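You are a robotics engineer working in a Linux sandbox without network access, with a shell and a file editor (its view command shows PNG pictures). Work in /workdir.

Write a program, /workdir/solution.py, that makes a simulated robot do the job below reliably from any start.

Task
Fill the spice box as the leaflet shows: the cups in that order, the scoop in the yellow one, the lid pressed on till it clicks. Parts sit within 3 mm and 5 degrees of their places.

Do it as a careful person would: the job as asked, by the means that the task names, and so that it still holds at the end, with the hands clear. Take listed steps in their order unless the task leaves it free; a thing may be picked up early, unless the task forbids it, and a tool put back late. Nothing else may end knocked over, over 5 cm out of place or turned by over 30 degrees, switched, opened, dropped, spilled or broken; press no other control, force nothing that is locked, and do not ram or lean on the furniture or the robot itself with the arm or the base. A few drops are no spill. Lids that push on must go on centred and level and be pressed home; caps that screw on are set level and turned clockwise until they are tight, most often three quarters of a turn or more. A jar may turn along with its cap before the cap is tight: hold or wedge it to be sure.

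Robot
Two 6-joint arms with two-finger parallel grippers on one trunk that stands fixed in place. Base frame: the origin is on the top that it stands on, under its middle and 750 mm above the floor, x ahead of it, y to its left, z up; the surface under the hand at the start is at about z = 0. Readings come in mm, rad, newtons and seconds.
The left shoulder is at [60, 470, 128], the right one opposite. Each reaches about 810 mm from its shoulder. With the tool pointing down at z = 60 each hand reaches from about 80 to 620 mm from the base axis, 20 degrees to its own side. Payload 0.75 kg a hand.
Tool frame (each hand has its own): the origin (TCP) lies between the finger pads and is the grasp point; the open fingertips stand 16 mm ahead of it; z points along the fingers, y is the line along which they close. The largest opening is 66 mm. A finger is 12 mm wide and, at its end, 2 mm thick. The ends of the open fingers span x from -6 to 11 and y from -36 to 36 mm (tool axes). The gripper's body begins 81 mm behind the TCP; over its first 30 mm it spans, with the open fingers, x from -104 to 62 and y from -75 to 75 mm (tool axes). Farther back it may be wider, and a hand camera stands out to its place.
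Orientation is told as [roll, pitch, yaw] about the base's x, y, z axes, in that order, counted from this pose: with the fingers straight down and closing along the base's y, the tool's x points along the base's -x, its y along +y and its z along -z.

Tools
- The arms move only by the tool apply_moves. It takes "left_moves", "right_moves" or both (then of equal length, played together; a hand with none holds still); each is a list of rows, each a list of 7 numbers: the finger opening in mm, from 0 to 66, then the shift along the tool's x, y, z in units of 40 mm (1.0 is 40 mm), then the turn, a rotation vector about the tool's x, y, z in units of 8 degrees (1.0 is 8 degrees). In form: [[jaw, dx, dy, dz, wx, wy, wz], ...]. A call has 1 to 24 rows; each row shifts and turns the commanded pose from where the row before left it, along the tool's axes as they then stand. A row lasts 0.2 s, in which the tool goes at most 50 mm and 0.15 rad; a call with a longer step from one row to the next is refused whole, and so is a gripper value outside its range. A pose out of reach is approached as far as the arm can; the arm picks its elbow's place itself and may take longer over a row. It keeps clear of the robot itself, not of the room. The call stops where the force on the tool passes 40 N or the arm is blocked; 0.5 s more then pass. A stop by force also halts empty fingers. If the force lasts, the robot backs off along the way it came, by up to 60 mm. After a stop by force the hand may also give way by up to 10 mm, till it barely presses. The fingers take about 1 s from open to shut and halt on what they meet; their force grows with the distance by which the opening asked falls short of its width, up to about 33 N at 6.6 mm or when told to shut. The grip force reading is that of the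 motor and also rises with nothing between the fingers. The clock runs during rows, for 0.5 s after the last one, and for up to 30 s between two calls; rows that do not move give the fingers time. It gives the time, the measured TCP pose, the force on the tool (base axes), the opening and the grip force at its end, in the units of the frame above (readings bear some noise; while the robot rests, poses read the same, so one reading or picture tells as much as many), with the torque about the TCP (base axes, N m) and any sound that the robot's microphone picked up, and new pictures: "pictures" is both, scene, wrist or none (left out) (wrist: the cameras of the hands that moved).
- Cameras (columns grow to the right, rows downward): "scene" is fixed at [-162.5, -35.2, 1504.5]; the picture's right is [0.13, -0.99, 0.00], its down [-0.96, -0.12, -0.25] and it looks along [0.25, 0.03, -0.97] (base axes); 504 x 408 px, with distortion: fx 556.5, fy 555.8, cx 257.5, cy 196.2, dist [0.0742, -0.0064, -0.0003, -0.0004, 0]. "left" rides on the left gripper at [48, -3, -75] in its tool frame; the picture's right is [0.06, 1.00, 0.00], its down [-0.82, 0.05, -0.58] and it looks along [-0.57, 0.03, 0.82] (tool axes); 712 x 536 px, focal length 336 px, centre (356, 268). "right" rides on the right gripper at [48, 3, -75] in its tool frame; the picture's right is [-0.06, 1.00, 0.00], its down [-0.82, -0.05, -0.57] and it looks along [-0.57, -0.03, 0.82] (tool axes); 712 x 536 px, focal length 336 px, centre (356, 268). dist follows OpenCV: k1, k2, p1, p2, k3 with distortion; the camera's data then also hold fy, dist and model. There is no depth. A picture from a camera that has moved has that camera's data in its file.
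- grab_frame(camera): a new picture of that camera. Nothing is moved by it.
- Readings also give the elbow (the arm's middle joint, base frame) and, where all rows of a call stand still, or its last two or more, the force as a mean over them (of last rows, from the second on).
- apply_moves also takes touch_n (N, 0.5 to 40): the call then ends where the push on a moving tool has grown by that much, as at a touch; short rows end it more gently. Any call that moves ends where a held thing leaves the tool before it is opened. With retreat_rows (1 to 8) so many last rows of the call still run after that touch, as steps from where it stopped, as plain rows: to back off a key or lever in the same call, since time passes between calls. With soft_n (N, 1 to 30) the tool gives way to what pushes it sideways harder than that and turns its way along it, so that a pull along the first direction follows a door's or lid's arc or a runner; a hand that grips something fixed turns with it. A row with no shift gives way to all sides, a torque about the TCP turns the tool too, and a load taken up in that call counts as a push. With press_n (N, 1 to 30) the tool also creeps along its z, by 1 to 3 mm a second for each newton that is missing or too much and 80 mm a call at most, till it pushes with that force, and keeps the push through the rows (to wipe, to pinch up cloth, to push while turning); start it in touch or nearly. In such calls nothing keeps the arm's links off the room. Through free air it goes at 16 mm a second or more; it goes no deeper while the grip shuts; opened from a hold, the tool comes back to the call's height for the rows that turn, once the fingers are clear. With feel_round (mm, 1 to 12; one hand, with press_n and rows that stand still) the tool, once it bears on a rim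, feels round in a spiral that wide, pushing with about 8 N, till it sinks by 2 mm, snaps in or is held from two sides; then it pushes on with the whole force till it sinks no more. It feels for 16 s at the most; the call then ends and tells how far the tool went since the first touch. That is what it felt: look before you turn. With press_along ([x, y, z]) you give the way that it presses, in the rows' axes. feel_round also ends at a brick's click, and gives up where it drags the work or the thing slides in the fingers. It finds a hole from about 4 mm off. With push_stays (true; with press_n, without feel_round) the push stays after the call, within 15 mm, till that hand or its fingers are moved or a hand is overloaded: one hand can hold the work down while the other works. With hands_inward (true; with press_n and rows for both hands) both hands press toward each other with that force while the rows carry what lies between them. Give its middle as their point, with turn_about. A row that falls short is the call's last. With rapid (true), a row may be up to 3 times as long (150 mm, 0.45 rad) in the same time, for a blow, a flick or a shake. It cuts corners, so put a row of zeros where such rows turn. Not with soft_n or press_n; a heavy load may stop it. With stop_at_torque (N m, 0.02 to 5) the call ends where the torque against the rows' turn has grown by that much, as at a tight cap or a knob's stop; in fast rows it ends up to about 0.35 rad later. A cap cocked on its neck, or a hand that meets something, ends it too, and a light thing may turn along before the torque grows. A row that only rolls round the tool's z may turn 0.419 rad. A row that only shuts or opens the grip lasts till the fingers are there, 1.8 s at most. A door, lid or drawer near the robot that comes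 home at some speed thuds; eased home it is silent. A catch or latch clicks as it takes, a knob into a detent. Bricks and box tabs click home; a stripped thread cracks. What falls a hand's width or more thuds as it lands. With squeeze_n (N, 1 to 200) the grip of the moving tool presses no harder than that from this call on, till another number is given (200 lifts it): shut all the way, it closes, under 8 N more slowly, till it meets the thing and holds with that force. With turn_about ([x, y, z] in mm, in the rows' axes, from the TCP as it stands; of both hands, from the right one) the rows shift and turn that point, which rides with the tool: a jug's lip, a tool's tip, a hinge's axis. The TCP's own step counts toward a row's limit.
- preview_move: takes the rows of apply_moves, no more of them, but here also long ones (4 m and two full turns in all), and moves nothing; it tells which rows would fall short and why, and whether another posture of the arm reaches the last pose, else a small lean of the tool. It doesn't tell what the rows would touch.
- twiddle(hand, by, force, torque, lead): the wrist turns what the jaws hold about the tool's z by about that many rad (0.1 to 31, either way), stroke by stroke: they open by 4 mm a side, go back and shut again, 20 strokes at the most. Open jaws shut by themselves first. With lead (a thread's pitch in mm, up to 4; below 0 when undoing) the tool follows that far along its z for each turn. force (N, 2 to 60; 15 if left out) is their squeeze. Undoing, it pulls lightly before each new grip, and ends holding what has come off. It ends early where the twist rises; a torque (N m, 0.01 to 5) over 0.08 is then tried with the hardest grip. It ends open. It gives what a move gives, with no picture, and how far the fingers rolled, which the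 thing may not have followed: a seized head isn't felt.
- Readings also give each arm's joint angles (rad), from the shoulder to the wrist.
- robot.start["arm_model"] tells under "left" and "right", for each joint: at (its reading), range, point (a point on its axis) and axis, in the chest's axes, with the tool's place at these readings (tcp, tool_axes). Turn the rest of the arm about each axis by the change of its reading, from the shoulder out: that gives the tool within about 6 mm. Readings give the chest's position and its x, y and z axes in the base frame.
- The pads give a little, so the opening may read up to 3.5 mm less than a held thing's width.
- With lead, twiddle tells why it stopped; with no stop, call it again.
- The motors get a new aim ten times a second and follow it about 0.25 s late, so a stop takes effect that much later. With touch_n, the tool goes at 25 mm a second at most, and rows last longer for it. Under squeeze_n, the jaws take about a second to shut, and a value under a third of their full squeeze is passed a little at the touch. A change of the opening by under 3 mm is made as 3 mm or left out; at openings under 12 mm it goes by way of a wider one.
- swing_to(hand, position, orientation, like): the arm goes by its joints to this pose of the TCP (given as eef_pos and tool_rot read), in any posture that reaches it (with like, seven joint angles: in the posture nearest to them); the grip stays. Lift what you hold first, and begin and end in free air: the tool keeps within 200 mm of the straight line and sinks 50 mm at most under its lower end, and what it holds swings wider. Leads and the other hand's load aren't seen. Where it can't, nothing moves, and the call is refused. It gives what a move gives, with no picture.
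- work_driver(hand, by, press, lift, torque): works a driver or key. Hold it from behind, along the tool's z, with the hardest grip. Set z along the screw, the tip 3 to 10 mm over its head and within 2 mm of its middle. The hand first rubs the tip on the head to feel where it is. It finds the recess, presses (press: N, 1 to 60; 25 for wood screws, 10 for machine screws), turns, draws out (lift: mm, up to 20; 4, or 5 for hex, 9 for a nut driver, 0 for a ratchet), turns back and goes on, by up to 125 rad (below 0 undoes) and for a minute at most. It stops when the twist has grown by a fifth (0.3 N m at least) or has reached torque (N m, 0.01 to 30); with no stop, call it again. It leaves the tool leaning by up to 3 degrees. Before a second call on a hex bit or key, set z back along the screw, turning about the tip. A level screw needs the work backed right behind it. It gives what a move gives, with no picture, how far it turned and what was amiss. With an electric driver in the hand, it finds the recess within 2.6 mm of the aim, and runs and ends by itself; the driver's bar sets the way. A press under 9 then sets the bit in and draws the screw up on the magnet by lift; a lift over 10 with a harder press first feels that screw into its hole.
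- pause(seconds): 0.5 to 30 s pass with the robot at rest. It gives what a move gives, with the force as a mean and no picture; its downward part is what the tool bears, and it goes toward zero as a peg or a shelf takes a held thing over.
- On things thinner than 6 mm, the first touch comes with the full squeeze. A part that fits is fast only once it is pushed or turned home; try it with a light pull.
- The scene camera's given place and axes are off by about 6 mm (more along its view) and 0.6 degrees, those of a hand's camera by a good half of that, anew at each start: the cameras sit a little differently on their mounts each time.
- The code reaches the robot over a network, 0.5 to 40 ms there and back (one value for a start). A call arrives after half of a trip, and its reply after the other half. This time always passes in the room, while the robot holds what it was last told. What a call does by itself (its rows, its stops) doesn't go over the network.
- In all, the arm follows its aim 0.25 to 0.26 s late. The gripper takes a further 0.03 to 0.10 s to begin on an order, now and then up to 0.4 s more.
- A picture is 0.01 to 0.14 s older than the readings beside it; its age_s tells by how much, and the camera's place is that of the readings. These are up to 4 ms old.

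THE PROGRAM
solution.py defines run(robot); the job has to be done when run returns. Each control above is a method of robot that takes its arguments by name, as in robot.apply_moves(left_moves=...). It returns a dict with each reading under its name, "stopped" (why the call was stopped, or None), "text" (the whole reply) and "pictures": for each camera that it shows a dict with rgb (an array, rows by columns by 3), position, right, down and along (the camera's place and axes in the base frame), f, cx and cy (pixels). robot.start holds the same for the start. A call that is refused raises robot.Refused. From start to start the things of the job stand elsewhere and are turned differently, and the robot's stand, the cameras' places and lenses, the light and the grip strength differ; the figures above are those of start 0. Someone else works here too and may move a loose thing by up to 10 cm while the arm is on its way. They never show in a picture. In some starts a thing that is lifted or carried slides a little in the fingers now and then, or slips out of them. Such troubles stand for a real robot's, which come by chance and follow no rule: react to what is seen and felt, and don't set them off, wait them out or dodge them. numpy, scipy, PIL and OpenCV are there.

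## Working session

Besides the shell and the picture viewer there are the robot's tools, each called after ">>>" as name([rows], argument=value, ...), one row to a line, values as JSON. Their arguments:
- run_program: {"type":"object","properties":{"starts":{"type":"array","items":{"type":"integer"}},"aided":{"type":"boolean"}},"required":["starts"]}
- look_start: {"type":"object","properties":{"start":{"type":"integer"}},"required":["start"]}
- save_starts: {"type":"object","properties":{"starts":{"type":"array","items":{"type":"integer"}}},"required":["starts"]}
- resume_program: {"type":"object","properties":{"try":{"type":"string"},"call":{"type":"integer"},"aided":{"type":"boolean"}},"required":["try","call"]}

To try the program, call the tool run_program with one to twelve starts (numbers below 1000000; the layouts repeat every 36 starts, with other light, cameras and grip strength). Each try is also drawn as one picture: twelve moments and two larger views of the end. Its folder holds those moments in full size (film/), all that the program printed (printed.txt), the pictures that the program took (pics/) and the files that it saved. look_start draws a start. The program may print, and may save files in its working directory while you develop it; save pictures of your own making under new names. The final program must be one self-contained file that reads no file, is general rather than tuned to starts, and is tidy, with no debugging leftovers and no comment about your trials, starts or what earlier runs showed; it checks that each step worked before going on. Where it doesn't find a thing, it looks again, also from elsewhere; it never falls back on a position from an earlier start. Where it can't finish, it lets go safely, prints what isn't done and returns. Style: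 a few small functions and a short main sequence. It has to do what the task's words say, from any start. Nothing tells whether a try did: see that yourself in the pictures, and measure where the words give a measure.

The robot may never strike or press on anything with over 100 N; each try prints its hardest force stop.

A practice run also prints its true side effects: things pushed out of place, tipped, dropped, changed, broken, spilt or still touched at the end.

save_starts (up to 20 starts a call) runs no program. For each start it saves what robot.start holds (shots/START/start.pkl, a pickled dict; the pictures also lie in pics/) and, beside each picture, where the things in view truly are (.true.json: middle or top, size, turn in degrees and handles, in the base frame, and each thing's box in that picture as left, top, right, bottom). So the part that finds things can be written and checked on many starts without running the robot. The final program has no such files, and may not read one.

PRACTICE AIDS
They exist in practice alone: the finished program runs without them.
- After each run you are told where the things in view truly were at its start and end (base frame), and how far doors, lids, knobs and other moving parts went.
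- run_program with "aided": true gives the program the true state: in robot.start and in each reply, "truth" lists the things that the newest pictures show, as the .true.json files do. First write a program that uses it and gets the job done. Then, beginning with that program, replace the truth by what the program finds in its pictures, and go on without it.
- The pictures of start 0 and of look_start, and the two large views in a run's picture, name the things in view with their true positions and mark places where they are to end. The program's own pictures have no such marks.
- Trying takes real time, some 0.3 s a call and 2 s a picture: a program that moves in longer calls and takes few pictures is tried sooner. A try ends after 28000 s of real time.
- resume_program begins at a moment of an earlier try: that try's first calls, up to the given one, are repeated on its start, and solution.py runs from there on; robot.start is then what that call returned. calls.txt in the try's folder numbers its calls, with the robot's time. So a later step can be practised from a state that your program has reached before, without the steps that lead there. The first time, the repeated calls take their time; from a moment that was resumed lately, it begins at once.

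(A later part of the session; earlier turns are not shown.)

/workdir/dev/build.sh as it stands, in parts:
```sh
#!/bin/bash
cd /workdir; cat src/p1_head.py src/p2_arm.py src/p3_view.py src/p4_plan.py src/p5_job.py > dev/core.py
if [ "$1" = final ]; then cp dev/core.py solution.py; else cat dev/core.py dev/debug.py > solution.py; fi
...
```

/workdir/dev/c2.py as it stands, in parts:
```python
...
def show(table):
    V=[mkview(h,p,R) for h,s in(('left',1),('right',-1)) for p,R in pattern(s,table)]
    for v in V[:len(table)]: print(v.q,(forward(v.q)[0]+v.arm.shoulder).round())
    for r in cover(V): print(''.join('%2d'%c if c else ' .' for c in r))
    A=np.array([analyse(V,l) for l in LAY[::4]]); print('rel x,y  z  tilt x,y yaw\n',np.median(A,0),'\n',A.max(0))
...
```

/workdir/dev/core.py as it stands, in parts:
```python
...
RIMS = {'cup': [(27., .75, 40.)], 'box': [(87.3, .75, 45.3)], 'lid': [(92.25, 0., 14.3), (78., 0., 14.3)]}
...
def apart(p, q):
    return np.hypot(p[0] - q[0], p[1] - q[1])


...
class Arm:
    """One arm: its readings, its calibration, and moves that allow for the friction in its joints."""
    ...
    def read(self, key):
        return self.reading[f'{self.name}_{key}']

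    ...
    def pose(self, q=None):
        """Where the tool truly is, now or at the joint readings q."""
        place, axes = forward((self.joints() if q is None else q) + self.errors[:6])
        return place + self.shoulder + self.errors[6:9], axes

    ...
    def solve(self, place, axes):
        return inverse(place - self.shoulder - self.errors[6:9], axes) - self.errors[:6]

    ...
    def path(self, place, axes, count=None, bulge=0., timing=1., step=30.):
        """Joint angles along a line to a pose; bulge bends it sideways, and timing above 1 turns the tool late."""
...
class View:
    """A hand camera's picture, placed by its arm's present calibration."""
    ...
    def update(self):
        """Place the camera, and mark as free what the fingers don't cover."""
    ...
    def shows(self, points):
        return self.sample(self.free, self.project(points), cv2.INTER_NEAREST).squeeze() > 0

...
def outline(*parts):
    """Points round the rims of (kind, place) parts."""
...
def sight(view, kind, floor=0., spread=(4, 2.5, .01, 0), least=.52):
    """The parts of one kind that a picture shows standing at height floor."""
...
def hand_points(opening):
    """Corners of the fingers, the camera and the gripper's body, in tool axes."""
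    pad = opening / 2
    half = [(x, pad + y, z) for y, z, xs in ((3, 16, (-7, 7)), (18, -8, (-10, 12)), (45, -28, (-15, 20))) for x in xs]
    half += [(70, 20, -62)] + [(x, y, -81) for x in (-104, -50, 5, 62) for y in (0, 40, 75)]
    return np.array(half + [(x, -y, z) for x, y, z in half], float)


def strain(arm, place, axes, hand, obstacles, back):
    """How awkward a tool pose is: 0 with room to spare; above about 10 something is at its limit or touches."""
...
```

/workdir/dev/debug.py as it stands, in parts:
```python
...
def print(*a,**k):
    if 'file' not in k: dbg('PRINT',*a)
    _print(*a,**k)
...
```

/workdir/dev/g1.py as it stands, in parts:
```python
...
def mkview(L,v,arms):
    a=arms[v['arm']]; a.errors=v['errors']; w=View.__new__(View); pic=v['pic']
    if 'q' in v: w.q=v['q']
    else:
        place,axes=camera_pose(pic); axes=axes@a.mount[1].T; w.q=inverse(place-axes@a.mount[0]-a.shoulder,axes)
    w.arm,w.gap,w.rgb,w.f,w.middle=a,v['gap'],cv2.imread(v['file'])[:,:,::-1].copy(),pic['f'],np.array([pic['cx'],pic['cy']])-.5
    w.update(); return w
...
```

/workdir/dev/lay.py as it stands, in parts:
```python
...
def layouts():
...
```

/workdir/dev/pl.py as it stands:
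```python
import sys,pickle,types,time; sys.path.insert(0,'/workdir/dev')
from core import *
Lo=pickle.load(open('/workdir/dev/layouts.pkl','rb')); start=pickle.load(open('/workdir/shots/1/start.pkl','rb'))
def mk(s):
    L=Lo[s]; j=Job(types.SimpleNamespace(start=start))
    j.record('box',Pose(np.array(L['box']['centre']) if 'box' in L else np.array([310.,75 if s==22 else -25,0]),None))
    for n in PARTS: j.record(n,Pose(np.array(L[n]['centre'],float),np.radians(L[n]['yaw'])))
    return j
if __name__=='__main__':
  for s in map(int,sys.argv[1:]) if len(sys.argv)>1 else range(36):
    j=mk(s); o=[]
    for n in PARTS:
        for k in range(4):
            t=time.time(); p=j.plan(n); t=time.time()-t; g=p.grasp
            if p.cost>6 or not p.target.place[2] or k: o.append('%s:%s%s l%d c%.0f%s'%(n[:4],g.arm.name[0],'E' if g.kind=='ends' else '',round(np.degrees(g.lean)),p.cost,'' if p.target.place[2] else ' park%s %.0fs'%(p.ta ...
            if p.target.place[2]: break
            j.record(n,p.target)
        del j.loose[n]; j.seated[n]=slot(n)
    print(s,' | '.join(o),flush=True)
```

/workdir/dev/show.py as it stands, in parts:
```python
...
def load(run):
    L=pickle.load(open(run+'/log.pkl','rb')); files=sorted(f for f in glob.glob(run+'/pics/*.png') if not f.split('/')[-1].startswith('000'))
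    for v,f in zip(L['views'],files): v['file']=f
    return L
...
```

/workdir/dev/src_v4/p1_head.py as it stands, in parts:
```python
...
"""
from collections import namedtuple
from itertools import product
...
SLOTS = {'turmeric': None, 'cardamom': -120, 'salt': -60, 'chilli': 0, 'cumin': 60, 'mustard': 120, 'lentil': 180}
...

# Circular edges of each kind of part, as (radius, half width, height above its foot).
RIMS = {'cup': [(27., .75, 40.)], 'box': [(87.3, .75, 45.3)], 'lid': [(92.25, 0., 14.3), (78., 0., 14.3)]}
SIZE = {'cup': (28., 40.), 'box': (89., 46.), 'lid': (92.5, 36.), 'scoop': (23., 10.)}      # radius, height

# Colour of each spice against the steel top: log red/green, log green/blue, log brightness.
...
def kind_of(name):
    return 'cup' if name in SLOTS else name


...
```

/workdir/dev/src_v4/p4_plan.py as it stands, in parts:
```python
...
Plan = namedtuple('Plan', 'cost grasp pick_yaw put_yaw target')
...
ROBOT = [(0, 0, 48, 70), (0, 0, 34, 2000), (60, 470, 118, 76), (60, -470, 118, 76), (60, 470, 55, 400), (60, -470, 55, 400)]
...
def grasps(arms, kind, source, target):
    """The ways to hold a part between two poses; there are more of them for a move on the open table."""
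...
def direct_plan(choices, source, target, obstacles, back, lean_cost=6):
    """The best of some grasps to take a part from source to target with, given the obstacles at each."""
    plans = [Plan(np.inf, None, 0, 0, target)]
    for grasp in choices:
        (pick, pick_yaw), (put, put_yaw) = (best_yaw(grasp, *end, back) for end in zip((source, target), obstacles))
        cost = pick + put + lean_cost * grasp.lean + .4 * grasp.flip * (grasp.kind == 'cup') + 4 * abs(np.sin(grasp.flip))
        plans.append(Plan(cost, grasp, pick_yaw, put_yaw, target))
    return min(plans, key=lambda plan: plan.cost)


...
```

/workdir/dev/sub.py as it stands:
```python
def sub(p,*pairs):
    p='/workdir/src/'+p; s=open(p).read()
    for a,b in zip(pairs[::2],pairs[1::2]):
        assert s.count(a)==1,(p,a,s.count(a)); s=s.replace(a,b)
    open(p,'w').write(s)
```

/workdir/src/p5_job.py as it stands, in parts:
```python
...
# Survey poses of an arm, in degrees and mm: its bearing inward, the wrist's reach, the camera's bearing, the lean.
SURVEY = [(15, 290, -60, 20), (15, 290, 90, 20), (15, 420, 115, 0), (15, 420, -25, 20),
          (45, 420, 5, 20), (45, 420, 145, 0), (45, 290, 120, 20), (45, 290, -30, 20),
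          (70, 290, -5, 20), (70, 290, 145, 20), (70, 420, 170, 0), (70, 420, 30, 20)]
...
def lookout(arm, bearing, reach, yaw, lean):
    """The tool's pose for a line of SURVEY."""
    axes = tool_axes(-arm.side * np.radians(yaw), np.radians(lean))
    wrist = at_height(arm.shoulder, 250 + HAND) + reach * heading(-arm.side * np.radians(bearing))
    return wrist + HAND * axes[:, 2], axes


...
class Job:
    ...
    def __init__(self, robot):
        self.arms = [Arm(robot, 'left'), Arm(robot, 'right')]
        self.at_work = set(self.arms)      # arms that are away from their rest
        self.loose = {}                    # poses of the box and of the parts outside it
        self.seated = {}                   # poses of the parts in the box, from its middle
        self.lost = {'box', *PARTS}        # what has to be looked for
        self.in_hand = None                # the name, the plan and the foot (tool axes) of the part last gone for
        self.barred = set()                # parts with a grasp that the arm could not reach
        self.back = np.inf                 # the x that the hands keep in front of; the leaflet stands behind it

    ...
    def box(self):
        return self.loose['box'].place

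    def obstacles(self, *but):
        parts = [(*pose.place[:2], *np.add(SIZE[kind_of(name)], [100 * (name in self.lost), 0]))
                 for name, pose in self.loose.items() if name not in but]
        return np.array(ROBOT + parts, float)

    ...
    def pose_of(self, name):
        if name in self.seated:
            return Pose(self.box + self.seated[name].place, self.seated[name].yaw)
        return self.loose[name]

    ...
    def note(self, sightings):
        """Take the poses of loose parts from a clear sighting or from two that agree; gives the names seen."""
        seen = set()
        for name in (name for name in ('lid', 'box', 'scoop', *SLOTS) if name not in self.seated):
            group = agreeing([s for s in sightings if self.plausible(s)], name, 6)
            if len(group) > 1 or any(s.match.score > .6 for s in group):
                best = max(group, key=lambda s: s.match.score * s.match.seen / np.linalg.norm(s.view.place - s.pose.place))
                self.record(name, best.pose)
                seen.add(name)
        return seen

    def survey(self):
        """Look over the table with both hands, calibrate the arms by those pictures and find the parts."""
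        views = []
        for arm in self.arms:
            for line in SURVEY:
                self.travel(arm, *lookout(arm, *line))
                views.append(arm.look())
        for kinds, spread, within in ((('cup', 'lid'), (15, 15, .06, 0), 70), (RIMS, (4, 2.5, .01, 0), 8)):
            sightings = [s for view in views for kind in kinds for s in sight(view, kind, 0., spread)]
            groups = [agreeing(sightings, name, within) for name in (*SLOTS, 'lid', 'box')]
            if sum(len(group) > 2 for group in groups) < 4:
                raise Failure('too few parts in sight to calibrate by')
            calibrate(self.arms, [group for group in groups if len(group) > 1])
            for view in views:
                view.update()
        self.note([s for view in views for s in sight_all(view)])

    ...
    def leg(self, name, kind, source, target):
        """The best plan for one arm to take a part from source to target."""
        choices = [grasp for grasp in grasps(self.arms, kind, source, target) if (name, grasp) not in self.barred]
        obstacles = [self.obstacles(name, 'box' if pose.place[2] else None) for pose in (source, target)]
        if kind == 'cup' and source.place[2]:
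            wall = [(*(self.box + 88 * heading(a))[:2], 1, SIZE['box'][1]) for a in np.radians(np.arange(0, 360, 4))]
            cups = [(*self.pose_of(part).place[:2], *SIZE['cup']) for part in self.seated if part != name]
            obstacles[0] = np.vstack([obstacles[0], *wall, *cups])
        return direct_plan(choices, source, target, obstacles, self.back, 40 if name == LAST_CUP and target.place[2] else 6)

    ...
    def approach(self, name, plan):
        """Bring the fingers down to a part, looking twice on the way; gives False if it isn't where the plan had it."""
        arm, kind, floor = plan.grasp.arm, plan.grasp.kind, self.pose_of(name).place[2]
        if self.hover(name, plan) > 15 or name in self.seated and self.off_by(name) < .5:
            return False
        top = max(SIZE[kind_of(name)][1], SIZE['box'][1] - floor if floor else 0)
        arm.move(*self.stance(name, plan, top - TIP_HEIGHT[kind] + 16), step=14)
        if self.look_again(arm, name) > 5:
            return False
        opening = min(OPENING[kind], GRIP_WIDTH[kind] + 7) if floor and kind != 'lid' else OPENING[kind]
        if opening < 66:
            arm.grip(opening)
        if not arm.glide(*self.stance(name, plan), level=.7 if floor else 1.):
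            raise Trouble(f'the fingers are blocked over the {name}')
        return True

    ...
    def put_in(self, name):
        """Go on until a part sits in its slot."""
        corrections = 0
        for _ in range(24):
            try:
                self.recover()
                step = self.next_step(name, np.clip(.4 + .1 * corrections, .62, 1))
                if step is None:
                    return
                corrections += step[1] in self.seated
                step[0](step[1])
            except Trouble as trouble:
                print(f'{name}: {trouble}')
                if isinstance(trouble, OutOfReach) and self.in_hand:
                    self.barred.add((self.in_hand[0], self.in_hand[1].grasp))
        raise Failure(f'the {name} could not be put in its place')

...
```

```bash
cd /workdir && python3 - <<'E'
import json,glob,numpy as np,pickle,collections
Lo=pickle.load(open('dev/layouts.pkl','rb'))
P=['turmeric','cardamom','salt','chilli','cumin','mustard','lentil','scoop','lid','box']
oth=collections.defaultdict(set)
for s in range(36):
    L=Lo[s]
    by=L['box']['centre'][1] if 'box' in L else 0
    for n,t in L.items():
        if n not in P: oth[n].add((t['centre'][0],t['centre'][1]-by,t['centre'][2],*t['size']))
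for n,v in oth.items(): print(n,sorted(v)[:8],len(v))
# from run logs
oth=collections.defaultdict(set)
for r in glob.glob('runs/02[012]_*/log.pkl'):
    L=pickle.load(open(r,'rb'))
    if len(L['views'])<25: continue
    T=L['views'][23]['truth']; by=round(T['box']['centre'][1]/25)*25
    for n,t in T.items():
        if n not in P: oth[n].add((t['centre'][0],t['centre'][1]-by,t['centre'][2],*t['size']))
print()
for n,v in oth.items(): print(n,sorted(v)[:8],len(v))
rows=[]
for s in range(36):
    L=Lo[s]; by=round((L['box']['centre'][1] if 'box' in L else (75 if s==22 else -25))/25)*25
    for n in P[:-1]:
        c=L[n]['centre']
        for tn,(x,y,r) in dict(rice=(231,by-515,48),stew=(361,by-525,48),tub=(570,by+460,110)).items():
            d=np.hypot(c[0]-x,c[1]-y)-r
            if d<130: rows.append((round(d),s,n,tn,c[:2],L[n]['yaw'],by))
for r in sorted(rows): print(r)
E
```

```text
pan lid [(570.0, 435.0, 106.0, 176.0, 162.0, 18.0), (570.0, 460.0, 106.0, 176.0, 162.0, 18.0), (570.0, 535.0, 106.0, 176.0, 162.0, 18.0)] 3
clear tub [(570.0, 435.0, 50.0, 176.0, 162.0, 100.0), (570.0, 460.0, 50.0, 176.0, 162.0, 100.0), (570.0, 535.0, 50.0, 176.0, 162.0, 100.0)] 3
rice tin [(231.0, -540.0, 23.0, 96.0, 96.0, 46.0), (231.0, -515.0, 23.0, 96.0, 96.0, 46.0), (231.0, -440.0, 23.0, 96.0, 96.0, 46.0)] 3
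stew tin [(361.0, -550.0, 23.0, 96.0, 96.0, 46.0), (361.0, -525.0, 23.0, 96.0, 96.0, 46.0), (361.0, -450.0, 23.0, 96.0, 96.0, 46.0)] 3
tiffin carrier [(237.0, -680.0, 70.0, 113.0, 117.0, 140.0), (237.0, -655.0, 70.0, 113.0, 117.0, 140.0), (237.0, -653.0, 70.0, 113.0, 117.0, 140.0), (237.0, -580.0, 70.0, 113.0, 117.0, 140.0)] 4
box leaflet [(529.0, 113.0, 133.0, 420.0, 193.0, 265.0), (539.0, 101.0, 133.0, 420.0, 193.0, 265.0), (541.0, 68.0, 133.0, 420.0, 193.0, 265.0), (559.0, 40.0, 133.0, 420.0, 193.0, 265.0), (564.0, 15.0, 133.0, 420.0, 193.0, 265.0), (575.0, 6.0, 133.0, 420.0, 193.0, 265.0), (584.0, 0.0, 133.0, 420.0, 193.0, 265.0), (586.0, 53.0, 133.0, 420.0, 193.0, 265.0)] 10
dal tin [(376.0, -655.0, 23.0, 96.0, 96.0, 46.0), (376.0, -580.0, 23.0, 96.0, 96.0, 46.0)] 2
tiffin lid [(483.0, -580.0, 18.0, 96.0, 96.0, 35.0), (483.0, -505.0, 18.0, 96.0, 96.0, 35.0)] 2
tiffin leaflet [(587.0, -880.0, 133.0, 420.0, 193.0, 265.0)] 1

pan lid [(570.0, 460.0, 106.0, 176.0, 162.0, 18.0)] 1
box leaflet [(529.0, 113.0, 133.0, 420.0, 193.0, 265.0), (539.0, 101.0, 133.0, 420.0, 193.0, 265.0), (541.0, 67.0, 133.0, 420.0, 193.0, 265.0), (554.0, 14.0, 133.0, 420.0, 193.0, 265.0), (559.0, 40.0, 133.0, 420.0, 193.0, 265.0), (564.0, 15.0, 133.0, 420.0, 193.0, 265.0), (574.0, -8.0, 133.0, 420.0, 193.0, 265.0), (575.0, 6.0, 133.0, 420.0, 193.0, 265.0)] 11
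clear tub [(570.0, 460.0, 50.0, 176.0, 162.0, 100.0)] 1
stew tin [(361.0, -525.0, 23.0, 96.0, 96.0, 46.0)] 1
rice tin [(231.0, -515.0, 23.0, 96.0, 96.0, 46.0)] 1
tiffin lid [(483.0, -580.0, 18.0, 96.0, 96.0, 35.0)] 1
dal tin [(376.0, -655.0, 23.0, 96.0, 96.0, 46.0)] 1
tiffin carrier [(237.0, -655.0, 70.0, 113.0, 117.0, 140.0)] 1
tiffin leaflet [(587.0, -880.0, 133.0, 420.0, 193.0, 265.0), (588.0, -880.0, 133.0, 420.0, 193.0, 265.0)] 2
(44, 13, 'scoop', 'rice', [191.0, -457.0], -20.0, -25)
(49, 25, 'mustard', 'tub', [527.0, 282.0], 143.0, -25)
(51, 34, 'lentil', 'tub', [505.0, 288.0], 24.0, -25)
(57, 7, 'scoop', 'rice', [272.0, -443.0], -132.0, -25)
(64, 8, 'salt', 'stew', [368.0, -438.0], 101.0, -25)
(66, 35, 'scoop', 'stew', [368.0, -436.0], 105.0, -25)
(68, 29, 'scoop', 'rice', [255.0, -426.0], 138.0, -25)
(70, 15, 'turmeric', 'stew', [411.0, -443.0], 32.0, -25)
(71, 21, 'scoop', 'rice', [289.0, -436.0], 89.0, -25)
(72, 6, 'turmeric', 'stew', [370.0, -330.0], -178.0, 75)
(77, 28, 'salt', 'rice', [242.0, -415.0], 4.0, -25)
(79, 10, 'cumin', 'tub', [410.0, 334.0], -1.0, -25)
(79, 30, 'scoop', 'stew', [415.0, -435.0], -14.0, -25)
(80, 12, 'scoop', 'stew', [319.0, -329.0], 43.0, 75)
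(80, 24, 'salt', 'rice', [276.0, -420.0], -90.0, -25)
(81, 16, 'scoop', 'stew', [400.0, -427.0], 64.0, -25)
(82, 25, 'scoop', 'stew', [313.0, -429.0], -8.0, -25)
(83, 6, 'scoop', 'rice', [172.0, -323.0], 105.0, 75)
(87, 1, 'salt', 'stew', [372.0, -365.0], 90.0, 25)
(87, 3, 'lentil', 'tub', [390.0, 354.0], 137.0, -25)
(87, 21, 'scoop', 'stew', [289.0, -436.0], 89.0, -25)
(88, 20, 'lentil', 'tub', [437.0, 338.0], 69.0, 25)
(90, 15, 'salt', 'rice', [258.0, -405.0], -12.0, -25)
(90, 25, 'scoop', 'rice', [313.0, -429.0], -8.0, -25)
(91, 7, 'scoop', 'stew', [272.0, -443.0], -132.0, -25)
(91, 13, 'lentil', 'tub', [476.0, 257.0], 76.0, -25)
(93, 4, 'scoop', 'rice', [241.0, -399.0], 66.0, -25)
(94, 12, 'scoop', 'rice', [319.0, -329.0], 43.0, 75)
(96, 2, 'cumin', 'tub', [406.0, 361.0], -152.0, 25)
(97, 8, 'scoop', 'rice', [182.0, -403.0], 78.0, -25)
(98, 35, 'lentil', 'tub', [510.0, 236.0], -71.0, -25)
(104, 30, 'cumin', 'tub', [438.0, 267.0], 120.0, -25)
(105, 31, 'lentil', 'tub', [444.0, 261.0], -158.0, -25)
(106, 28, 'lentil', 'tub', [420.0, 279.0], 51.0, -25)
(107, 6, 'mustard', 'tub', [397.0, 404.0], 37.0, 75)
(107, 21, 'mustard', 'tub', [436.0, 264.0], -32.0, -25)
(107, 23, 'salt', 'rice', [219.0, -385.0], 83.0, -25)
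(107, 24, 'salt', 'stew', [276.0, -420.0], -90.0, -25)
(108, 1, 'mustard', 'tub', [372.0, 393.0], 96.0, 25)
(108, 14, 'turmeric', 'stew', [398.0, -348.0], 180.0, 25)
(110, 18, 'cumin', 'tub', [437.0, 360.0], 144.0, 75)
(115, 12, 'cardamom', 'tub', [402.0, 385.0], 149.0, 75)
(115, 29, 'scoop', 'stew', [255.0, -426.0], 138.0, -25)
(122, 5, 'cumin', 'tub', [433.0, 248.0], 54.0, -25)
(123, 8, 'salt', 'rice', [368.0, -438.0], 101.0, -25)
(124, 20, 'salt', 'rice', [224.0, -318.0], -87.0, 25)
(124, 35, 'scoop', 'rice', [368.0, -436.0], 105.0, -25)
(127, 24, 'cumin', 'tub', [353.0, 339.0], 29.0, -25)
(128, 26, 'scoop', 'rice', [206.0, -316.0], -39.0, 25)
(129, 0, 'salt', 'rice', [225.0, -363.0], -143.0, -25)
(129, 6, 'turmeric', 'rice', [370.0, -330.0], -178.0, 75)
(130, 15, 'salt', 'stew', [258.0, -405.0], -12.0, -25)
```

```bash
cd /workdir && cp -r src dev/src_v5 && cat > dev/t1.py <<'E'
import sys,glob,time; sys.path.insert(0,'/workdir/dev')
from g1 import *
core.RIMS['tin']=[(47.3,.75,45.3)]
for run in sys.argv[1:]:
    L=load('/workdir/runs/'+run); arms={n:Arm(types.SimpleNamespace(start=L['start']),n) for n in('left','right')}
    E={v['arm']:v['errors'] for v in L['views'][24:]}
    T=L['views'][23]['truth']; tins={n:t['centre'] for n,t in T.items() if n.endswith(' tin')}
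    out=[];t0=time.time()
    for i,v in enumerate(L['views']):
        if v['gap']<60 or i>60: continue
        v['errors']=E.get(v['arm'],v['errors']); w=mkview(L,v,arms)
        for s in sight(w,'tin',least=.4):
            n=min(tins,key=lambda n:apart(tins[n],s.pose.place)); d=apart(tins[n],s.pose.place)
            out.append('%d:%s %.2f/%.2f z%.0f'%(i,'%s(%.0f)'%(n[:4],d) if d<20 else 'FALSE%s'%s.pose.place[:2].round(),s.match.score,s.match.seen,s.pose.place[2]))
    print(run,'%.0fs'%(time.time()-t0),' | '.join(out),flush=True)
E
ls runs | grep -E '^02[012]' | tr '\n' ' '; python3 dev/t1.py 022_start49 $(ls runs | grep -E '^021' | head -5)
```

```text
020_start11 020_start17 020_start18 020_start22 020_start29 020_start31 020_start8 020_start9 021_start36 021_start40 021_start43 021_start46 021_start48 021_start51 021_start52 021_start55 021_start56 021_start57 022_start38 022_start41 022_start42 022_start49 022_start59 022_start61 022_start62 022_start63 022_start66 022_start69 022_start70 022_start71 022_start49 4s 4:FALSE[730. 106.] 0.53/0.52 z2 | 8:FALSE[8. 8.] 0.42/0.62 z5 | 10:FALSE[13.  6.] 0.44/1.00 z6 | 11:FALSE[537. -70.] 0.44/0.66 z-2 | 12:stew(2) 0.77/1.00 z3 | 13:rice(3) 0.71/0.73 z-1 | 13:stew(2) 0.82/0.70 z2 | 16:FALSE[567. -54.] 0.47/1.00 z-1 | 17:FALSE[9. 0.] 0.45/1.00 z-1 | 18:FALSE[-3. 13.] 0.41/0.75 z1 | 57:rice(13) 0.68/0.64 z0 | 59:FALSE[ 256. -526.] 0.63/0.76 z1
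021_start36 4s 4:FALSE[508.  37.] 0.40/1.00 z-0 | 8:FALSE[5. 5.] 0.42/0.69 z6 | 11:FALSE[498. -46.] 0.42/0.55 z2 | 12:dal (3) 0.70/0.88 z-1 | 12:stew(2) 0.78/1.00 z-1 | 13:stew(4) 0.63/1.00 z-3 | 13:rice(1) 0.69/1.00 z-4 | 15:rice(3) 0.78/0.69 z-2 | 16:FALSE[ 496. -153.] 0.48/1.00 z-3 | 17:FALSE[ 7. -4.] 0.45/1.00 z1 | 19:stew(2) 0.66/0.73 z-1 | 23:FALSE[475.  52.] 0.44/0.58 z-0 | 56:FALSE[523. -63.] 0.43/1.00 z1
021_start40 4s 12:dal (6) 0.63/1.00 z-4 | 12:stew(4) 0.78/1.00 z-0 | 13:stew(4) 0.79/1.00 z0 | 15:FALSE[ 241. -633.] 0.43/0.59 z2 | 17:FALSE[ 3. -5.] 0.47/1.00 z-1 | 19:stew(4) 0.71/0.67 z1 | 21:FALSE[ 3. -6.] 0.40/0.86 z5 | 23:FALSE[558. -75.] 0.48/0.74 z-3
021_start43 4s 4:FALSE[529.  72.] 0.44/1.00 z1 | 8:FALSE[2. 5.] 0.47/0.54 z5 | 9:FALSE[5. 8.] 0.42/0.79 z7 | 10:FALSE[8. 4.] 0.41/1.00 z7 | 11:FALSE[528. -13.] 0.47/0.57 z0 | 11:FALSE[556.  68.] 0.40/0.78 z-3 | 12:dal (6) 0.56/1.00 z-7 | 12:stew(2) 0.66/1.00 z-6 | 13:stew(2) 0.72/1.00 z-5 | 13:rice(2) 0.58/1.00 z-3 | 17:FALSE[ 4. -4.] 0.42/1.00 z2 | 19:stew(1) 0.52/1.00 z-1
021_start46 4s 12:dal (8) 0.63/1.00 z-5 | 12:stew(5) 0.71/1.00 z-2 | 13:stew(5) 0.82/1.00 z-2 | 13:rice(5) 0.69/1.00 z-4 | 15:rice(6) 0.76/0.75 z-3 | 17:FALSE[ 4. -6.] 0.41/1.00 z2 | 19:stew(5) 0.66/0.60 z-1
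021_start48 4s 4:FALSE[537. 123.] 0.45/1.00 z2 | 5:FALSE[-2.  2.] 0.42/1.00 z4 | 6:FALSE[33. 36.] 0.42/0.52 z-2 | 8:FALSE[2. 4.] 0.45/0.57 z6 | 11:FALSE[533.  31.] 0.46/0.59 z-5 | 12:dal (5) 0.77/1.00 z1 | 12:stew(5) 0.82/1.00 z0 | 13:stew(5) 0.79/1.00 z-0 | 13:dal (6) 0.76/0.65 z-1 | 14:stew(5) 0.86/0.56 z1 | 14:rice(3) 0.82/0.59 z0 | 15:stew(5) 0.74/0.66 z-2 | 16:rice(3) 0.88/0.75 z0 | 17:FALSE[-5.  2.] 0.44/1.00 z1 | 19:stew(5) 0.81/1.00 z-0 | 20:stew(5) 0.73/0.65 z-0
```

```bash
cd /workdir && cat > dev/t2.py <<'E'
from pl import *
j=mk(13); arm=j.arms[1]
pic=start['pictures']['right']
RIMS['tin']=[(47.3,.75,45.3)]
def view(line):
    q=arm.solve(*lookout(arm,*line)); w=View.__new__(View); w.arm,w.q,w.gap,w.rgb,w.f,w.middle=arm,q,66,pic['rgb'],pic['f'],np.array([pic['cx'],pic['cy']]); w.update(); return w,q
for line in SURVEY[:4]+[(15,290,-90,20),(15,290,-110,20),(15,290,-125,20),(5,290,-110,20),(5,290,-90,20),(0,290,-60,20),(0,260,-60,20),(0,250,-20,20),(15,250,-80,20),(15,290,-110,0),(15,290,-125,0)]:
    w,q=view(line)
    print(line,np.degrees(q).round(),'strain %.1f'%strain(arm,*lookout(arm,*line),hand_points(66),j.obstacles(),j.back),[[round(w.shows(outline(('tin',np.array([x,by+y,0.]))).points).mean(),2) for by in(-25,25,75)] for x,y in((231,-515),(361,-525))])
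E
cd dev && python3 t2.py
```

```text
(15, 290, -60, 20) [ 15. -13. 100.  19.  98.  77.] strain 0.0 [[np.float64(0.43), np.float64(0.43), np.float64(0.49)], [np.float64(1.0), np.float64(1.0), np.float64(1.0)]]
(15, 290, 90, 20) [ 15. -13. 100. -19.  98. -77.] strain 0.0 [[np.float64(1.0), np.float64(0.8), np.float64(0.67)], [np.float64(1.0), np.float64(1.0), np.float64(1.0)]]
(15, 420, 115, 0) [  15.   12.   70.    0.   98. -100.] strain 0.0 [[np.float64(0.0), np.float64(0.4), np.float64(0.7)], [np.float64(0.0), np.float64(0.31), np.float64(0.64)]]
(15, 420, -25, 20) [ 15.  12.  70.  14. 113.  44.] strain 0.0 [[np.float64(0.85), np.float64(1.0), np.float64(1.0)], [np.float64(0.29), np.float64(0.35), np.float64(0.68)]]
(15, 290, -90, 20) [ 15. -13. 100.  19.  88. 105.] strain 0.0 [[np.float64(1.0), np.float64(1.0), np.float64(0.68)], [np.float64(1.0), np.float64(1.0), np.float64(1.0)]]
(15, 290, -110, 20) [ 15. -13. 100.  16.  82. 124.] strain 0.0 [[np.float64(1.0), np.float64(1.0), np.float64(1.0)], [np.float64(1.0), np.float64(1.0), np.float64(1.0)]]
(15, 290, -125, 20) [ 15. -13. 100.  13.  78. 139.] strain 0.0 [[np.float64(1.0), np.float64(1.0), np.float64(1.0)], [np.float64(0.83), np.float64(1.0), np.float64(1.0)]]
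(5, 290, -110, 20) [  5. -13. 100.  18.  85. 115.] strain 0.0 [[np.float64(1.0), np.float64(1.0), np.float64(0.62)], [np.float64(1.0), np.float64(1.0), np.float64(1.0)]]
(5, 290, -90, 20) [  5. -13. 100.  20.  91.  96.] strain 0.0 [[np.float64(0.89), np.float64(0.64), np.float64(0.49)], [np.float64(1.0), np.float64(1.0), np.float64(1.0)]]
(0, 290, -60, 20) [ -0. -13. 100.  18. 103.  62.] strain 0.0 [[np.float64(0.35), np.float64(0.69), np.float64(0.84)], [np.float64(1.0), np.float64(1.0), np.float64(1.0)]]
(0, 260, -60, 20) [ -0. -19. 105.  18. 103.  63.] strain 0.0 [[np.float64(0.56), np.float64(0.68), np.float64(0.89)], [np.float64(1.0), np.float64(1.0), np.float64(0.99)]]
(0, 250, -20, 20) [ -0. -21. 107.   7. 113.  22.] strain 0.0 [[np.float64(0.75), np.float64(1.0), np.float64(1.0)], [np.float64(1.0), np.float64(1.0), np.float64(1.0)]]
(15, 250, -80, 20) [ 15. -21. 107.  20.  92.  96.] strain 0.0 [[np.float64(1.0), np.float64(1.0), np.float64(0.86)], [np.float64(1.0), np.float64(1.0), np.float64(1.0)]]
(15, 290, -110, 0) [ 15. -13. 100.   0.  93. 125.] strain 0.0 [[np.float64(1.0), np.float64(0.82), np.float64(0.79)], [np.float64(0.7), np.float64(0.8), np.float64(1.0)]]
(15, 290, -125, 0) [ 15. -13. 100.   0.  93. 140.] strain 0.0 [[np.float64(1.0), np.float64(1.0), np.float64(0.82)], [np.float64(0.64), np.float64(0.8), np.float64(1.0)]]
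```

```bash
cd /workdir/dev && cat sub.py && cat > /tmp/e1.py <<'E'
import sys; sys.path.insert(0,'/workdir/dev')
from sub import sub
sub('p1_head.py',
"from collections import namedtuple","from collections import Counter, namedtuple",
"""# Circular edges of each kind of part, as (radius, half width, height above its foot).
RIMS = {'cup': [(27., .75, 40.)], 'box': [(87.3, .75, 45.3)], 'lid': [(92.25, 0., 14.3), (78., 0., 14.3)]}
SIZE = {'cup': (28., 40.), 'box': (89., 46.), 'lid': (92.5, 36.), 'scoop': (23., 10.)}      # radius, height
""",
"""# Circular edges of each kind of thing, as (radius, half width, height above its foot). Tins are only to be kept clear of.
RIMS = {'cup': [(27., .75, 40.)], 'box': [(87.3, .75, 45.3)], 'lid': [(92.25, 0., 14.3), (78., 0., 14.3)],
        'tin': [(47.3, .75, 45.3)]}
SIZE = {'cup': (28., 40.), 'box': (89., 46.), 'lid': (92.5, 36.), 'scoop': (23., 10.), 'tin': (48., 46.)}      # radius, height
""")
sub('p4_plan.py',
'''    """The best of some grasps to take a part from source to target with, given the obstacles at each."""
    plans = [Plan(np.inf, None, 0, 0, target)]
    for grasp in choices:
''','''    """The best way from source to target, given the obstacles at each; choices are grasps with their extra costs."""
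    plans = [Plan(np.inf, None, 0, 0, target)]
    for grasp, extra in choices.items():
''',
"plans.append(Plan(cost, grasp,","plans.append(Plan(cost + extra, grasp,")
sub('p5_job.py',
"""SURVEY = [(15, 290, -60, 20), (15, 290, 90, 20),""","""SURVEY = [(15, 290, -110, 20), (15, 290, -50, 20), (15, 290, 90, 20),""",
"""        self.barred = set()                # parts with a grasp that the arm could not reach
""","""        self.tins = []                     # places of the tins that share the table
        self.setbacks = Counter()          # how often each grasp has failed on each part
""",
"""        return np.array(ROBOT + parts, float)""",
"""        return np.array(ROBOT + parts + [(*place[:2], *SIZE['tin']) for place in self.tins], float)""",
"""        seen = set()
        for name in (name for name in ('lid', 'box', 'scoop', *SLOTS)""",
"""        seen = set()
        for tin in sorted((s for s in sightings if s.name == 'tin' and s.match.score > .55), key=lambda s: s.match.score):
            self.tins = [place for place in self.tins if apart(place, tin.pose.place) > 90] + [tin.pose.place]
        for name in (name for name in ('lid', 'box', 'scoop', *SLOTS)""",
"(RIMS, (4, 2.5, .01, 0), 8))","(('cup', 'lid', 'box'), (4, 2.5, .01, 0), 8))",
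"""        choices = [grasp for grasp in grasps(self.arms, kind, source, target) if (name, grasp) not in self.barred]
""","""        choices = {grasp: 5 * self.setbacks[name, grasp] ** 2 for grasp in grasps(self.arms, kind, source, target)}
""",
"""        top = max(SIZE[kind_of(name)][1], SIZE['box'][1] - floor if floor else 0)
""","""        beside = [height - floor for *place, radius, height in self.obstacles(name)[len(ROBOT):]
                  if apart(place, self.pose_of(name).place) < radius + 85]
        top = max([SIZE[kind_of(name)][1], *beside])
""",
"""                if isinstance(trouble, OutOfReach) and self.in_hand:
                    self.barred.add((self.in_hand[0], self.in_hand[1].grasp))
""","""                if self.in_hand:
                    part, plan, foot = self.in_hand
                    self.setbacks[part, plan.grasp] += 4 if isinstance(trouble, OutOfReach) else foot is None
""")
E
python3 /tmp/e1.py; cd /workdir; dev/build.sh; python3 - <<'E'
import re
s=open('/workdir/dev/pl.py').read()
s=s.replace("    return j\n","    by=round(j.box[1]/25)*25; j.tins=[np.array([x,by+y,0.]) for x,y in((231,-515),(361,-525),(376,-655))]\n    return j\n")
open('/workdir/dev/pl.py','w').write(s)
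E
cd dev; timeout 550 python3 pl.py
```

```text
def sub(p,*pairs):
    p='/workdir/src/'+p; s=open(p).read()
    for a,b in zip(pairs[::2],pairs[1::2]):
        assert s.count(a)==1,(p,a,s.count(a)); s=s.replace(a,b)
    open(p,'w').write(s)
1149 dev/core.py
0 
1 
2 
3 
4 
5 salt:r l36 c4 park[123, -210] 1s | salt:r l0 c0
6 
7 
8 turm:r l36 c4 park[193, -245] 2s | turm:r l0 c0 | lent:l l36 c4 park[158, 175] 4s | lent:l l0 c0 | scoo:r l12 c4 park[118, -140] 1s | scoo:r l0 c0
9 lent:l l24 c3 park[333, 140] 4s | lent:l l0 c0
10 
11 scoo:r l12 c5 park[188, -35] 1s | scoo:l l0 c0
12 
13 scoo:r l12 c17
14 
15 
16 
17 scoo:r l12 c8
18 scoo:r l24 c9
19 scoo:r l12 c11
20 
21 
22 lent:l l36 c4 park[158, 210] 3s | lent:l l0 c0
23 
24 scoo:r l12 c19
25 
26 
27 
28 turm:r l36 c4 park[193, -210] 2s | turm:r l0 c0
29 salt:r l36 c9 park[158, -210] 2s | salt:r l0 c0
30 
31 chil:l l24 c9 | scoo:rE l36 c11 park[83, -210] 1s | scoo:r l0 c0
32 salt:r l0 c0 park[158, -70] 3s | salt:l l0 c1
33 salt:r l36 c7 park[123, 0] 3s | salt:l l0 c1 | lent:l l0 c7
34 
35 
```

```bash
cd /workdir/dev; for a in 13 24 19 31 7; do python3 pl2.py $a scoop; done
```

```text
[ 191. -457.    0.] -20.0 bearing from right base 5.667285678239132
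11.7 right scoop [ 0. 30. 10.] cl -0 [-15. -57. -28.]/[ 231. -540.   48.   46.] q5 -0.11 q4 0.81 behind -160 str 168
15.6 right scoop [12. 30. 10.] cl -4 [-15. -57. -28.]/[ 231. -540.   48.   46.] q5 -0.07 q4 0.96 behind -129 str 206
15.7 right scoop [ 12.   0. -20.] cl -4 [-15. -57. -28.]/[ 231. -540.   48.   46.] q5 0.27 q4 0.95 behind -126 str 200
22.8 right scoop [24. 30. 10.] cl -9 [-15. -57. -28.]/[ 231. -540.   48.   46.] q5 -0.05 q4 1.11 behind -102 str 241
22.8 right scoop [ 24.   0. -20.] cl -9 [-15. -57. -28.]/[ 231. -540.   48.   46.] q5 0.18 q4 1.10 behind -99 str 233
27.3 right scoop [  0.   0. -20.] cl -11 [ 20. -57. -28.]/[  60. -470.  118.   76.] q5 0.42 q4 0.81 behind -156 str 165
[449. -90.   0.] 76.0 bearing from right base 44.329468824745724
4.6 right ends [ 12.  90. 166.] cl 22 [-15.  74. -28.]/[ 361.  -260.    92.5   36. ] q5 -1.97 q4 1.13 behind 25 str 529
9.6 right ends [  0.  90. 166.] cl 23 [-15.  74. -28.]/[ 361.  -260.    92.5   36. ] q5 -2.12 q4 1.30 behind 37 str 551
12.5 right ends [ 24.  90. 166.] cl 4 [-104.    0.  -81.]/[311. -25.  89.  46.] q5 -1.75 q4 1.01 behind 27 str 508
15.4 right scoop [ 24. 180. 256.] cl 6 [ 20. -57. -28.]/[311. -25.  89.  46.] q5 2.28 q4 0.76 behind 38 str 483
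16.6 right scoop [  0.  30. 106.] cl 10 [-15.  57. -28.]/[311. -25.  89.  46.] q5 -1.06 q4 1.34 behind 44 str 561
18.1 right scoop [ 12. 180. 256.] cl 4 [ 20. -57. -28.]/[311. -25.  89.  46.] q5 2.49 q4 1.02 behind 40 str 520
[ 180. -342.    0.] -94.0 bearing from right base 46.8476102659946
0.0 right scoop [ 36. 150.  56.] cl 35 [ 70.  20. -62.]/[  60. -470.  118.   76.] q5 -0.07 q4 1.29 behind -113 str 296
0.0 right scoop [ 24. 150.  56.] cl 27 [ 70.  20. -62.]/[  60. -470.  118.   76.] q5 -0.10 q4 1.12 behind -133 str 263
0.0 right scoop [ 36. 180.  86.] cl 30 [ 20.  57. -28.]/[  60. -470.  118.   76.] q5 -0.26 q4 1.25 behind -169 str 283
0.0 right scoop [ 24. 180.  86.] cl 21 [ 20.  57. -28.]/[  60. -470.  118.   76.] q5 -0.34 q4 1.09 behind -186 str 253
0.2 right ends [36. 90. -4.] cl 18 [ 20. -74. -28.]/[  60. -470.  118.   76.] q5 0.32 q4 1.22 behind -108 str 278
0.6 right scoop [ 12. 150.  56.] cl 17 [ 70.  20. -62.]/[  60. -470.  118.   76.] q5 -0.13 q4 0.95 behind -155 str 227
[ 113. -348.    0.] -16.0 bearing from right base 66.51860931739232
3.3 right ends [36. 90. 74.] cl 9 [ 7. 32. 16.]/[  60. -470.  118.   76.] q5 -0.04 q4 1.25 behind -209 str 264
9.6 right ends [24. 90. 74.] cl 8 [ 7. 32. 16.]/[  60. -470.  118.   76.] q5 -0.06 q4 1.10 behind -226 str 232
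22.4 right scoop [36. 30. 14.] cl -8 [ 20. -57. -28.]/[  60. -470.  118.   76.] q5 0.26 q4 1.20 behind -153 str 245
39.2 right scoop [24. 30. 14.] cl -18 [ 20. -57. -28.]/[  60. -470.  118.   76.] q5 0.36 q4 1.06 behind -175 str 217
54.4 right scoop [ 36. 150. 134.] cl -24 [ 20.  57. -28.]/[  60. -470.  118.   76.] q5 -0.38 q4 1.13 behind -286 str 217
54.4 right scoop [ 36.   0. -16.] cl -24 [ 20. -57. -28.]/[  60. -470.  118.   76.] q5 0.41 q4 1.11 behind -156 str 208
[ 272. -443.    0.] -132.0 bearing from right base 7.258030107651239
0.0 right scoop [ 12. 180.  48.] cl 33 [ 20. -57. -28.]/[ 361. -550.   48.   46.] q5 -0.51 q4 0.93 behind -61 str 257
0.0 right scoop [  0. 180.  48.] cl 22 [ 62.  40. -81.]/[  60. -470.  118.   76.] q5 -0.74 q4 0.76 behind -86 str 226
0.0 right scoop [  12. -150. -282.] cl 24 [  5.  75. -81.]/[  60. -470.  118.   76.] q5 -0.91 q4 0.86 behind -102 str 238
0.1 right scoop [   0. -150. -282.] cl 22 [  5.  75. -81.]/[  60. -470.  118.   76.] q5 -1.27 q4 0.76 behind -119 str 223
0.1 right scoop [   0.   30. -102.] cl 22 [-104.  -75.  -81.]/[  60. -470.  118.   76.] q5 1.87 q4 0.76 behind -123 str 223
0.1 right scoop [   0.    0. -132.] cl 22 [-104.  -40.  -81.]/[  60. -470.  118.   76.] q5 2.41 q4 0.76 behind -114 str 226
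```

```bash
cd /workdir; grep -l preview_move -r dev runs/*/solution.py 2>/dev/null | head -20; grep -h "!! .*reach" runs/0*/out.txt | cut -c1-330 | head -12; grep -l "!! .*reach" runs/0*/out.txt; grep -n "118" dev/src_v*/p4_plan.py | cut -c1-200
```

```text
runs/008_start1/solution.py
runs/008_start14/solution.py
runs/008_start2/solution.py
runs/019_start31/solution.py
 577 #358    !! right hand out of reach, approached as far as the arm can row 3 (row 3: the arm would meet the robot's body; short by 11.0 mm and 0.0 rad)
 583 #363    !! right hand out of reach, approached as far as the arm can row 3 (row 3: the arm would meet the robot's body; short by 11.0 mm and 0.0 rad)
 588 #368    !! right hand out of reach, approached as far as the arm can row 3 (row 3: the arm would meet the robot's body; short by 11.0 mm and 0.0 rad)
 594 #373    !! right hand out of reach, approached as far as the arm can row 3 (row 3: the arm would meet the robot's body; short by 11.0 mm and 0.0 rad)
 600 #378    !! right hand out of reach, approached as far as the arm can row 3 (row 3: the arm would meet the robot's body; short by 11.0 mm and 0.0 rad)
 606 #383    !! right hand out of reach, approached as far as the arm can row 3 (row 3: the arm would meet the robot's body; short by 11.0 mm and 0.0 rad)
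 612 #388    !! right hand out of reach, approached as far as the arm can row 3 (row 3: the arm would meet the robot's body; short by 11.0 mm and 0.0 rad)
 618 #393    !! right hand out of reach, approached as far as the arm can row 3 (row 3: the arm would meet the robot's body; short by 12.0 mm and 0.0 rad)
 624 #398    !! right hand out of reach, approached as far as the arm can row 3 (row 3: the arm would meet the robot's body; short by 11.0 mm and 0.0 rad)
 630 #403    !! right hand out of reach, approached as far as the arm can row 3 (row 3: the arm would meet the robot's body; short by 10.0 mm and 0.0 rad)
 635 #408    !! right hand out of reach, approached as far as the arm can row 3 (row 3: the arm would meet the robot's body; short by 12.0 mm and 0.0 rad)
 641 #413    !! right hand out of reach, approached as far as the arm can row 2 (row 2: the arm would meet the robot's body; short by 3.0 mm and 0.0 rad)
runs/018_start31/out.txt
dev/src_v4/p4_plan.py:15:ROBOT = [(0, 0, 48, 70), (0, 0, 34, 2000), (60, 470, 118, 76), (60, -470, 118, 76), (60, 470, 55, 400), (60, -470, 55, 400)]
dev/src_v5/p4_plan.py:15:ROBOT = [(0, 0, 48, 70), (0, 0, 34, 2000), (60, 470, 118, 76), (60, -470, 118, 76), (60, 470, 55, 400), (60, -470, 55, 400)]
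```

```bash
cd /workdir; awk '/follow ~ r/ && $1>555 {print}' runs/022_start49/out.txt | cut -c1-130 | awk '{print $1,$2,$7,$8,$9,$10,$(NF-2),$(NF-1),$NF}' | head -60; sed -n 356,372p runs/022_start49/calls.txt | cut -c1-150
```

```text
558 #368 [ 207.9 -458.6 40.8] [-7.5, 4.2, 33.7]
573 #380 [ 208.6 -459.7 35.2] [-0.2, 1.4, 8.1]
574 #381 [ 207.3 -460.7 29.6] [-4.2, 1.7, 23.6]
590 #393 [ 208.9 -459.5 36. [0.3, 0.3, 12.0]
606 #405 [ 208.7 -459.8 35.5] [1.1, 2.0, 14.1]
622 #417 [ 208.2 -460. 35.3] [1.9, -0.2, 6.5]
623 #418 [ 207.7 -458.8 32.3] [-7.2, 2.3, 35.3]
638 #430 [ 208.4 -460.2 35.2] [0.1, 2.0, 7.8]
653 #442 [ 208.2 -459.7 35.8] [0.7, 0.3, 4.2]
669 #454 [ 209.5 -460.2 35.5] [-0.6, 0.6, 9.9]
685 #466 [ 207.3 -461.5 43. [-5.2, 2.1, 2.1]
686 #467 [ 209.3 -460.5 35.7] [0.2, -1.6, 6.9]
701 #479 [ 208.3 -461.9 41.7] [-6.0, 1.5, 0.4]
702 #480 [ 209.2 -459.9 35.5] [1.0, -2.1, 5.4]
718 #492 [ 209.8 -460.3 35.9] [0.2, 1.0, 4.3]
733 #504 [ 209.3 -460.4 35.3] [-1.4, 1.4, 13.2]
749 #516 [ 209. -460.3 35. [1.5, 3.5, 12.5]
750 #517 [ 207.6 -458.9 31.7] [-5.9, 4.8, 39.1]
765 #529 [ 208.5 -460.2 35.7] [1.6, 0.3, 5.4]
766 #530 [ 207.5 -459.3 32.4] [-4.6, 3.9, 31.2]
782 #542 [ 208.8 -459.6 35.3] [1.6, 1.4, 5.5]
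797 #554 [ 208.2 -460.2 35.7] [1.4, -0.5, 5.8]
798 #555 [ 207.8 -459. 31.9] [-3.2, 2.3, 32.5]
814 #567 [ 208. -459.6 34.4] [0.6, -0.8, 4.9]
815 #568 [ 208.1 -458.9 31.7] [-6.1, 1.4, 34.0]
830 #580 [ 208.8 -460.7 35.6] [0.7, -0.8, 4.3]
831 #581 [ 208.8 -459.9 32.3] [-7.3, 3.3, 35.0]
846 #593 [ 208.9 -461. 35.3] [0.1, 0.9, 4.7]
847 #594 [ 207.4 -459.5 30.9] [-4.0, 0.4, 30.0]
862 #606 [ 209.5 -459.7 34.4] [0.7, 0.1, 4.5]
864 #607 [ 208.3 -459.5 30.4] [-3.8, 3.5, 32.5]
879 #619 [ 208.3 -460.2 34.8] [0.8, 0.1, 4.8]
880 #620 [ 207.3 -459.4 29.8] [-2.0, 1.1, 21.9]
896 #632 [ 208.7 -462. 34.9] [1.2, 0.6, 4.0]
897 #633 [ 207.6 -459.3 29.8] [-2.8, -1.0, 20.3]
912 #645 [ 209.5 -460. 35.9] [0.1, 0.0, 4.5]
913 #646 [ 208.1 -459.8 30.2] [-1.6, 3.0, 19.3]
929 #658 [ 209.5 -460.9 35.5] [-0.1, 0.5, 4.5]
930 #659 [ 208.5 -459.3 30. [-3.3, -0.5, 19.7]
356 538.6 s apply_moves
357 539.6 s pause
358 539.7 s grab_frame
359 545.4 s apply_moves
360 546.4 s apply_moves
361 549.6 s apply_moves
362 550.6 s pause
363 550.7 s grab_frame
364 553.6 s apply_moves
365 554.7 s pause
366 554.7 s grab_frame
367 557.0 s apply_moves
368 558.1 s apply_moves
369 559.1 s apply_moves
370 561.2 s apply_moves
371 562.8 s apply_moves
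372 563.6 s swing_to
```

```bash
cd /workdir; grep -n -B22 -A14 preview_move runs/019_start31/solution.py | tail -50; head -60 runs/019_start31/printed.txt | cut -c1-220; ls runs/019_start31
```

```text
1089-
1090-
1091-def run(robot):
1092-    import pickle
1093-    job = Job(robot); arm = job.arms[1]
1094-    job.rest(job.arms[0])
1095-    rng = np.random.default_rng(1); out = []
1096-    job.travel(arm, np.array([160., -260., 200.]), tool_axes(np.radians(64), 0))
1097-    p0, R0 = forward(arm.aim); p0 = p0 + arm.shoulder
1098-    def row(p, R, p1, R1):
1099-        return [24., *((p1 - p) @ R / 40), *(np.degrees(turn_between(R, R1)) / 8)]
1100-    for k in range(700):
1101-        if k < 200:
1102-            tips = np.array([[121, -350, 2.], [101.5, -344.7, 2.]][k % 2]); yaw = np.radians(-16 + 18 * (k // 2 % 20)); lean = np.radians([0, 12, 24, 33, 42][k // 40])
1103-        else:
1104-            tips = at_height(arm.shoulder, rng.choice([2., 29.])) + rng.uniform(115, 200) * heading(np.radians(rng.uniform(20, 105)))
1105-            yaw = rng.uniform(-np.pi, np.pi); lean = np.radians(rng.choice([0, 12, 24, 36]))
1106-        R = tool_axes(yaw, lean); p = tips - 16 * R[:, 2]
1107-        if abs(arm.solve(p, R)[5]) > 2.9: continue
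1108-        pm = p + 90 * UP; Rm = tool_axes(np.radians(64) + wrap(yaw - np.radians(64)) / 2, 0)
1109-        rows = [row(p0, R0, p0, Rm), row(p0, Rm, pm, R), row(pm, R, p, R)]
1110-        try:
1111:            r = robot.preview_move(right_moves=np.array(rows).tolist()); out.append((tips, yaw, lean, r['text']))
1112-        except robot.Refused as e:
1113-            out.append((tips, yaw, lean, 'REFUSED ' + str(e)))
1114-    pickle.dump(out, open('prev.pkl', 'wb'))
calls.txt
film
film.png
pics
prev.pkl
printed.txt
solution.py
```

```bash
cd /workdir; python3 - <<'E'
import sys; sys.path.insert(0,'dev')
from show import *
L=load('runs/022_start71')
V=[v for v in L['views']]
print([(v['n'],v['arm'][0],round(v['gap'])) for v in V[24:]])
sel=[next(v for v in V if v['arm']=='right' and lo<v['gap']<hi) for lo,hi in((60,70),(5,10))]
ims=[cv2.convertScaleAbs(cv2.imread(v['file']),alpha=2.5) for v in sel]
cv2.imwrite('pics/show.png',np.hstack(ims)); print([(v['file'],v['gap'],v['pic']) for v in sel])
E
```

```text
[(91, 'r', 66), (94, 'r', 66), (104, 'r', 54), (132, 'r', 66), (137, 'l', 66), (140, 'l', 66), (154, 'l', 54), (157, 'l', 54), (174, 'l', 66), (179, 'r', 66), (182, 'r', 66), (192, 'r', 54), (207, 'r', 66), (212, 'l', 66), (215, 'l', 66), (228, 'l', 55), (242, 'l', 66), (247, 'l', 66), (250, 'l', 66), (261, 'l', 55), (264, 'l', 55), (290, 'l', 66), (293, 'l', 66), (296, 'l', 66), (306, 'l', 55), (327, 'l', 66), (331, 'l', 66), (334, 'l', 66), (348, 'l', 54), (368, 'l', 66), (373, 'r', 66), (376, 'r', 66), (391, 'r', 7), (405, 'r', 66), (408, 'r', 66), (411, 'r', 66), (422, 'r', 23)]
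[('runs/022_start71/pics/062_right.png', 66.0, {'f': 336.4, 'cx': np.float64(356.0), 'cy': np.float64(268.0)}), ('runs/022_start71/pics/434_right.png', 7.0, {'f': 336.4, 'cx': np.float64(356.0), 'cy': np.float64(268.0)})]
```

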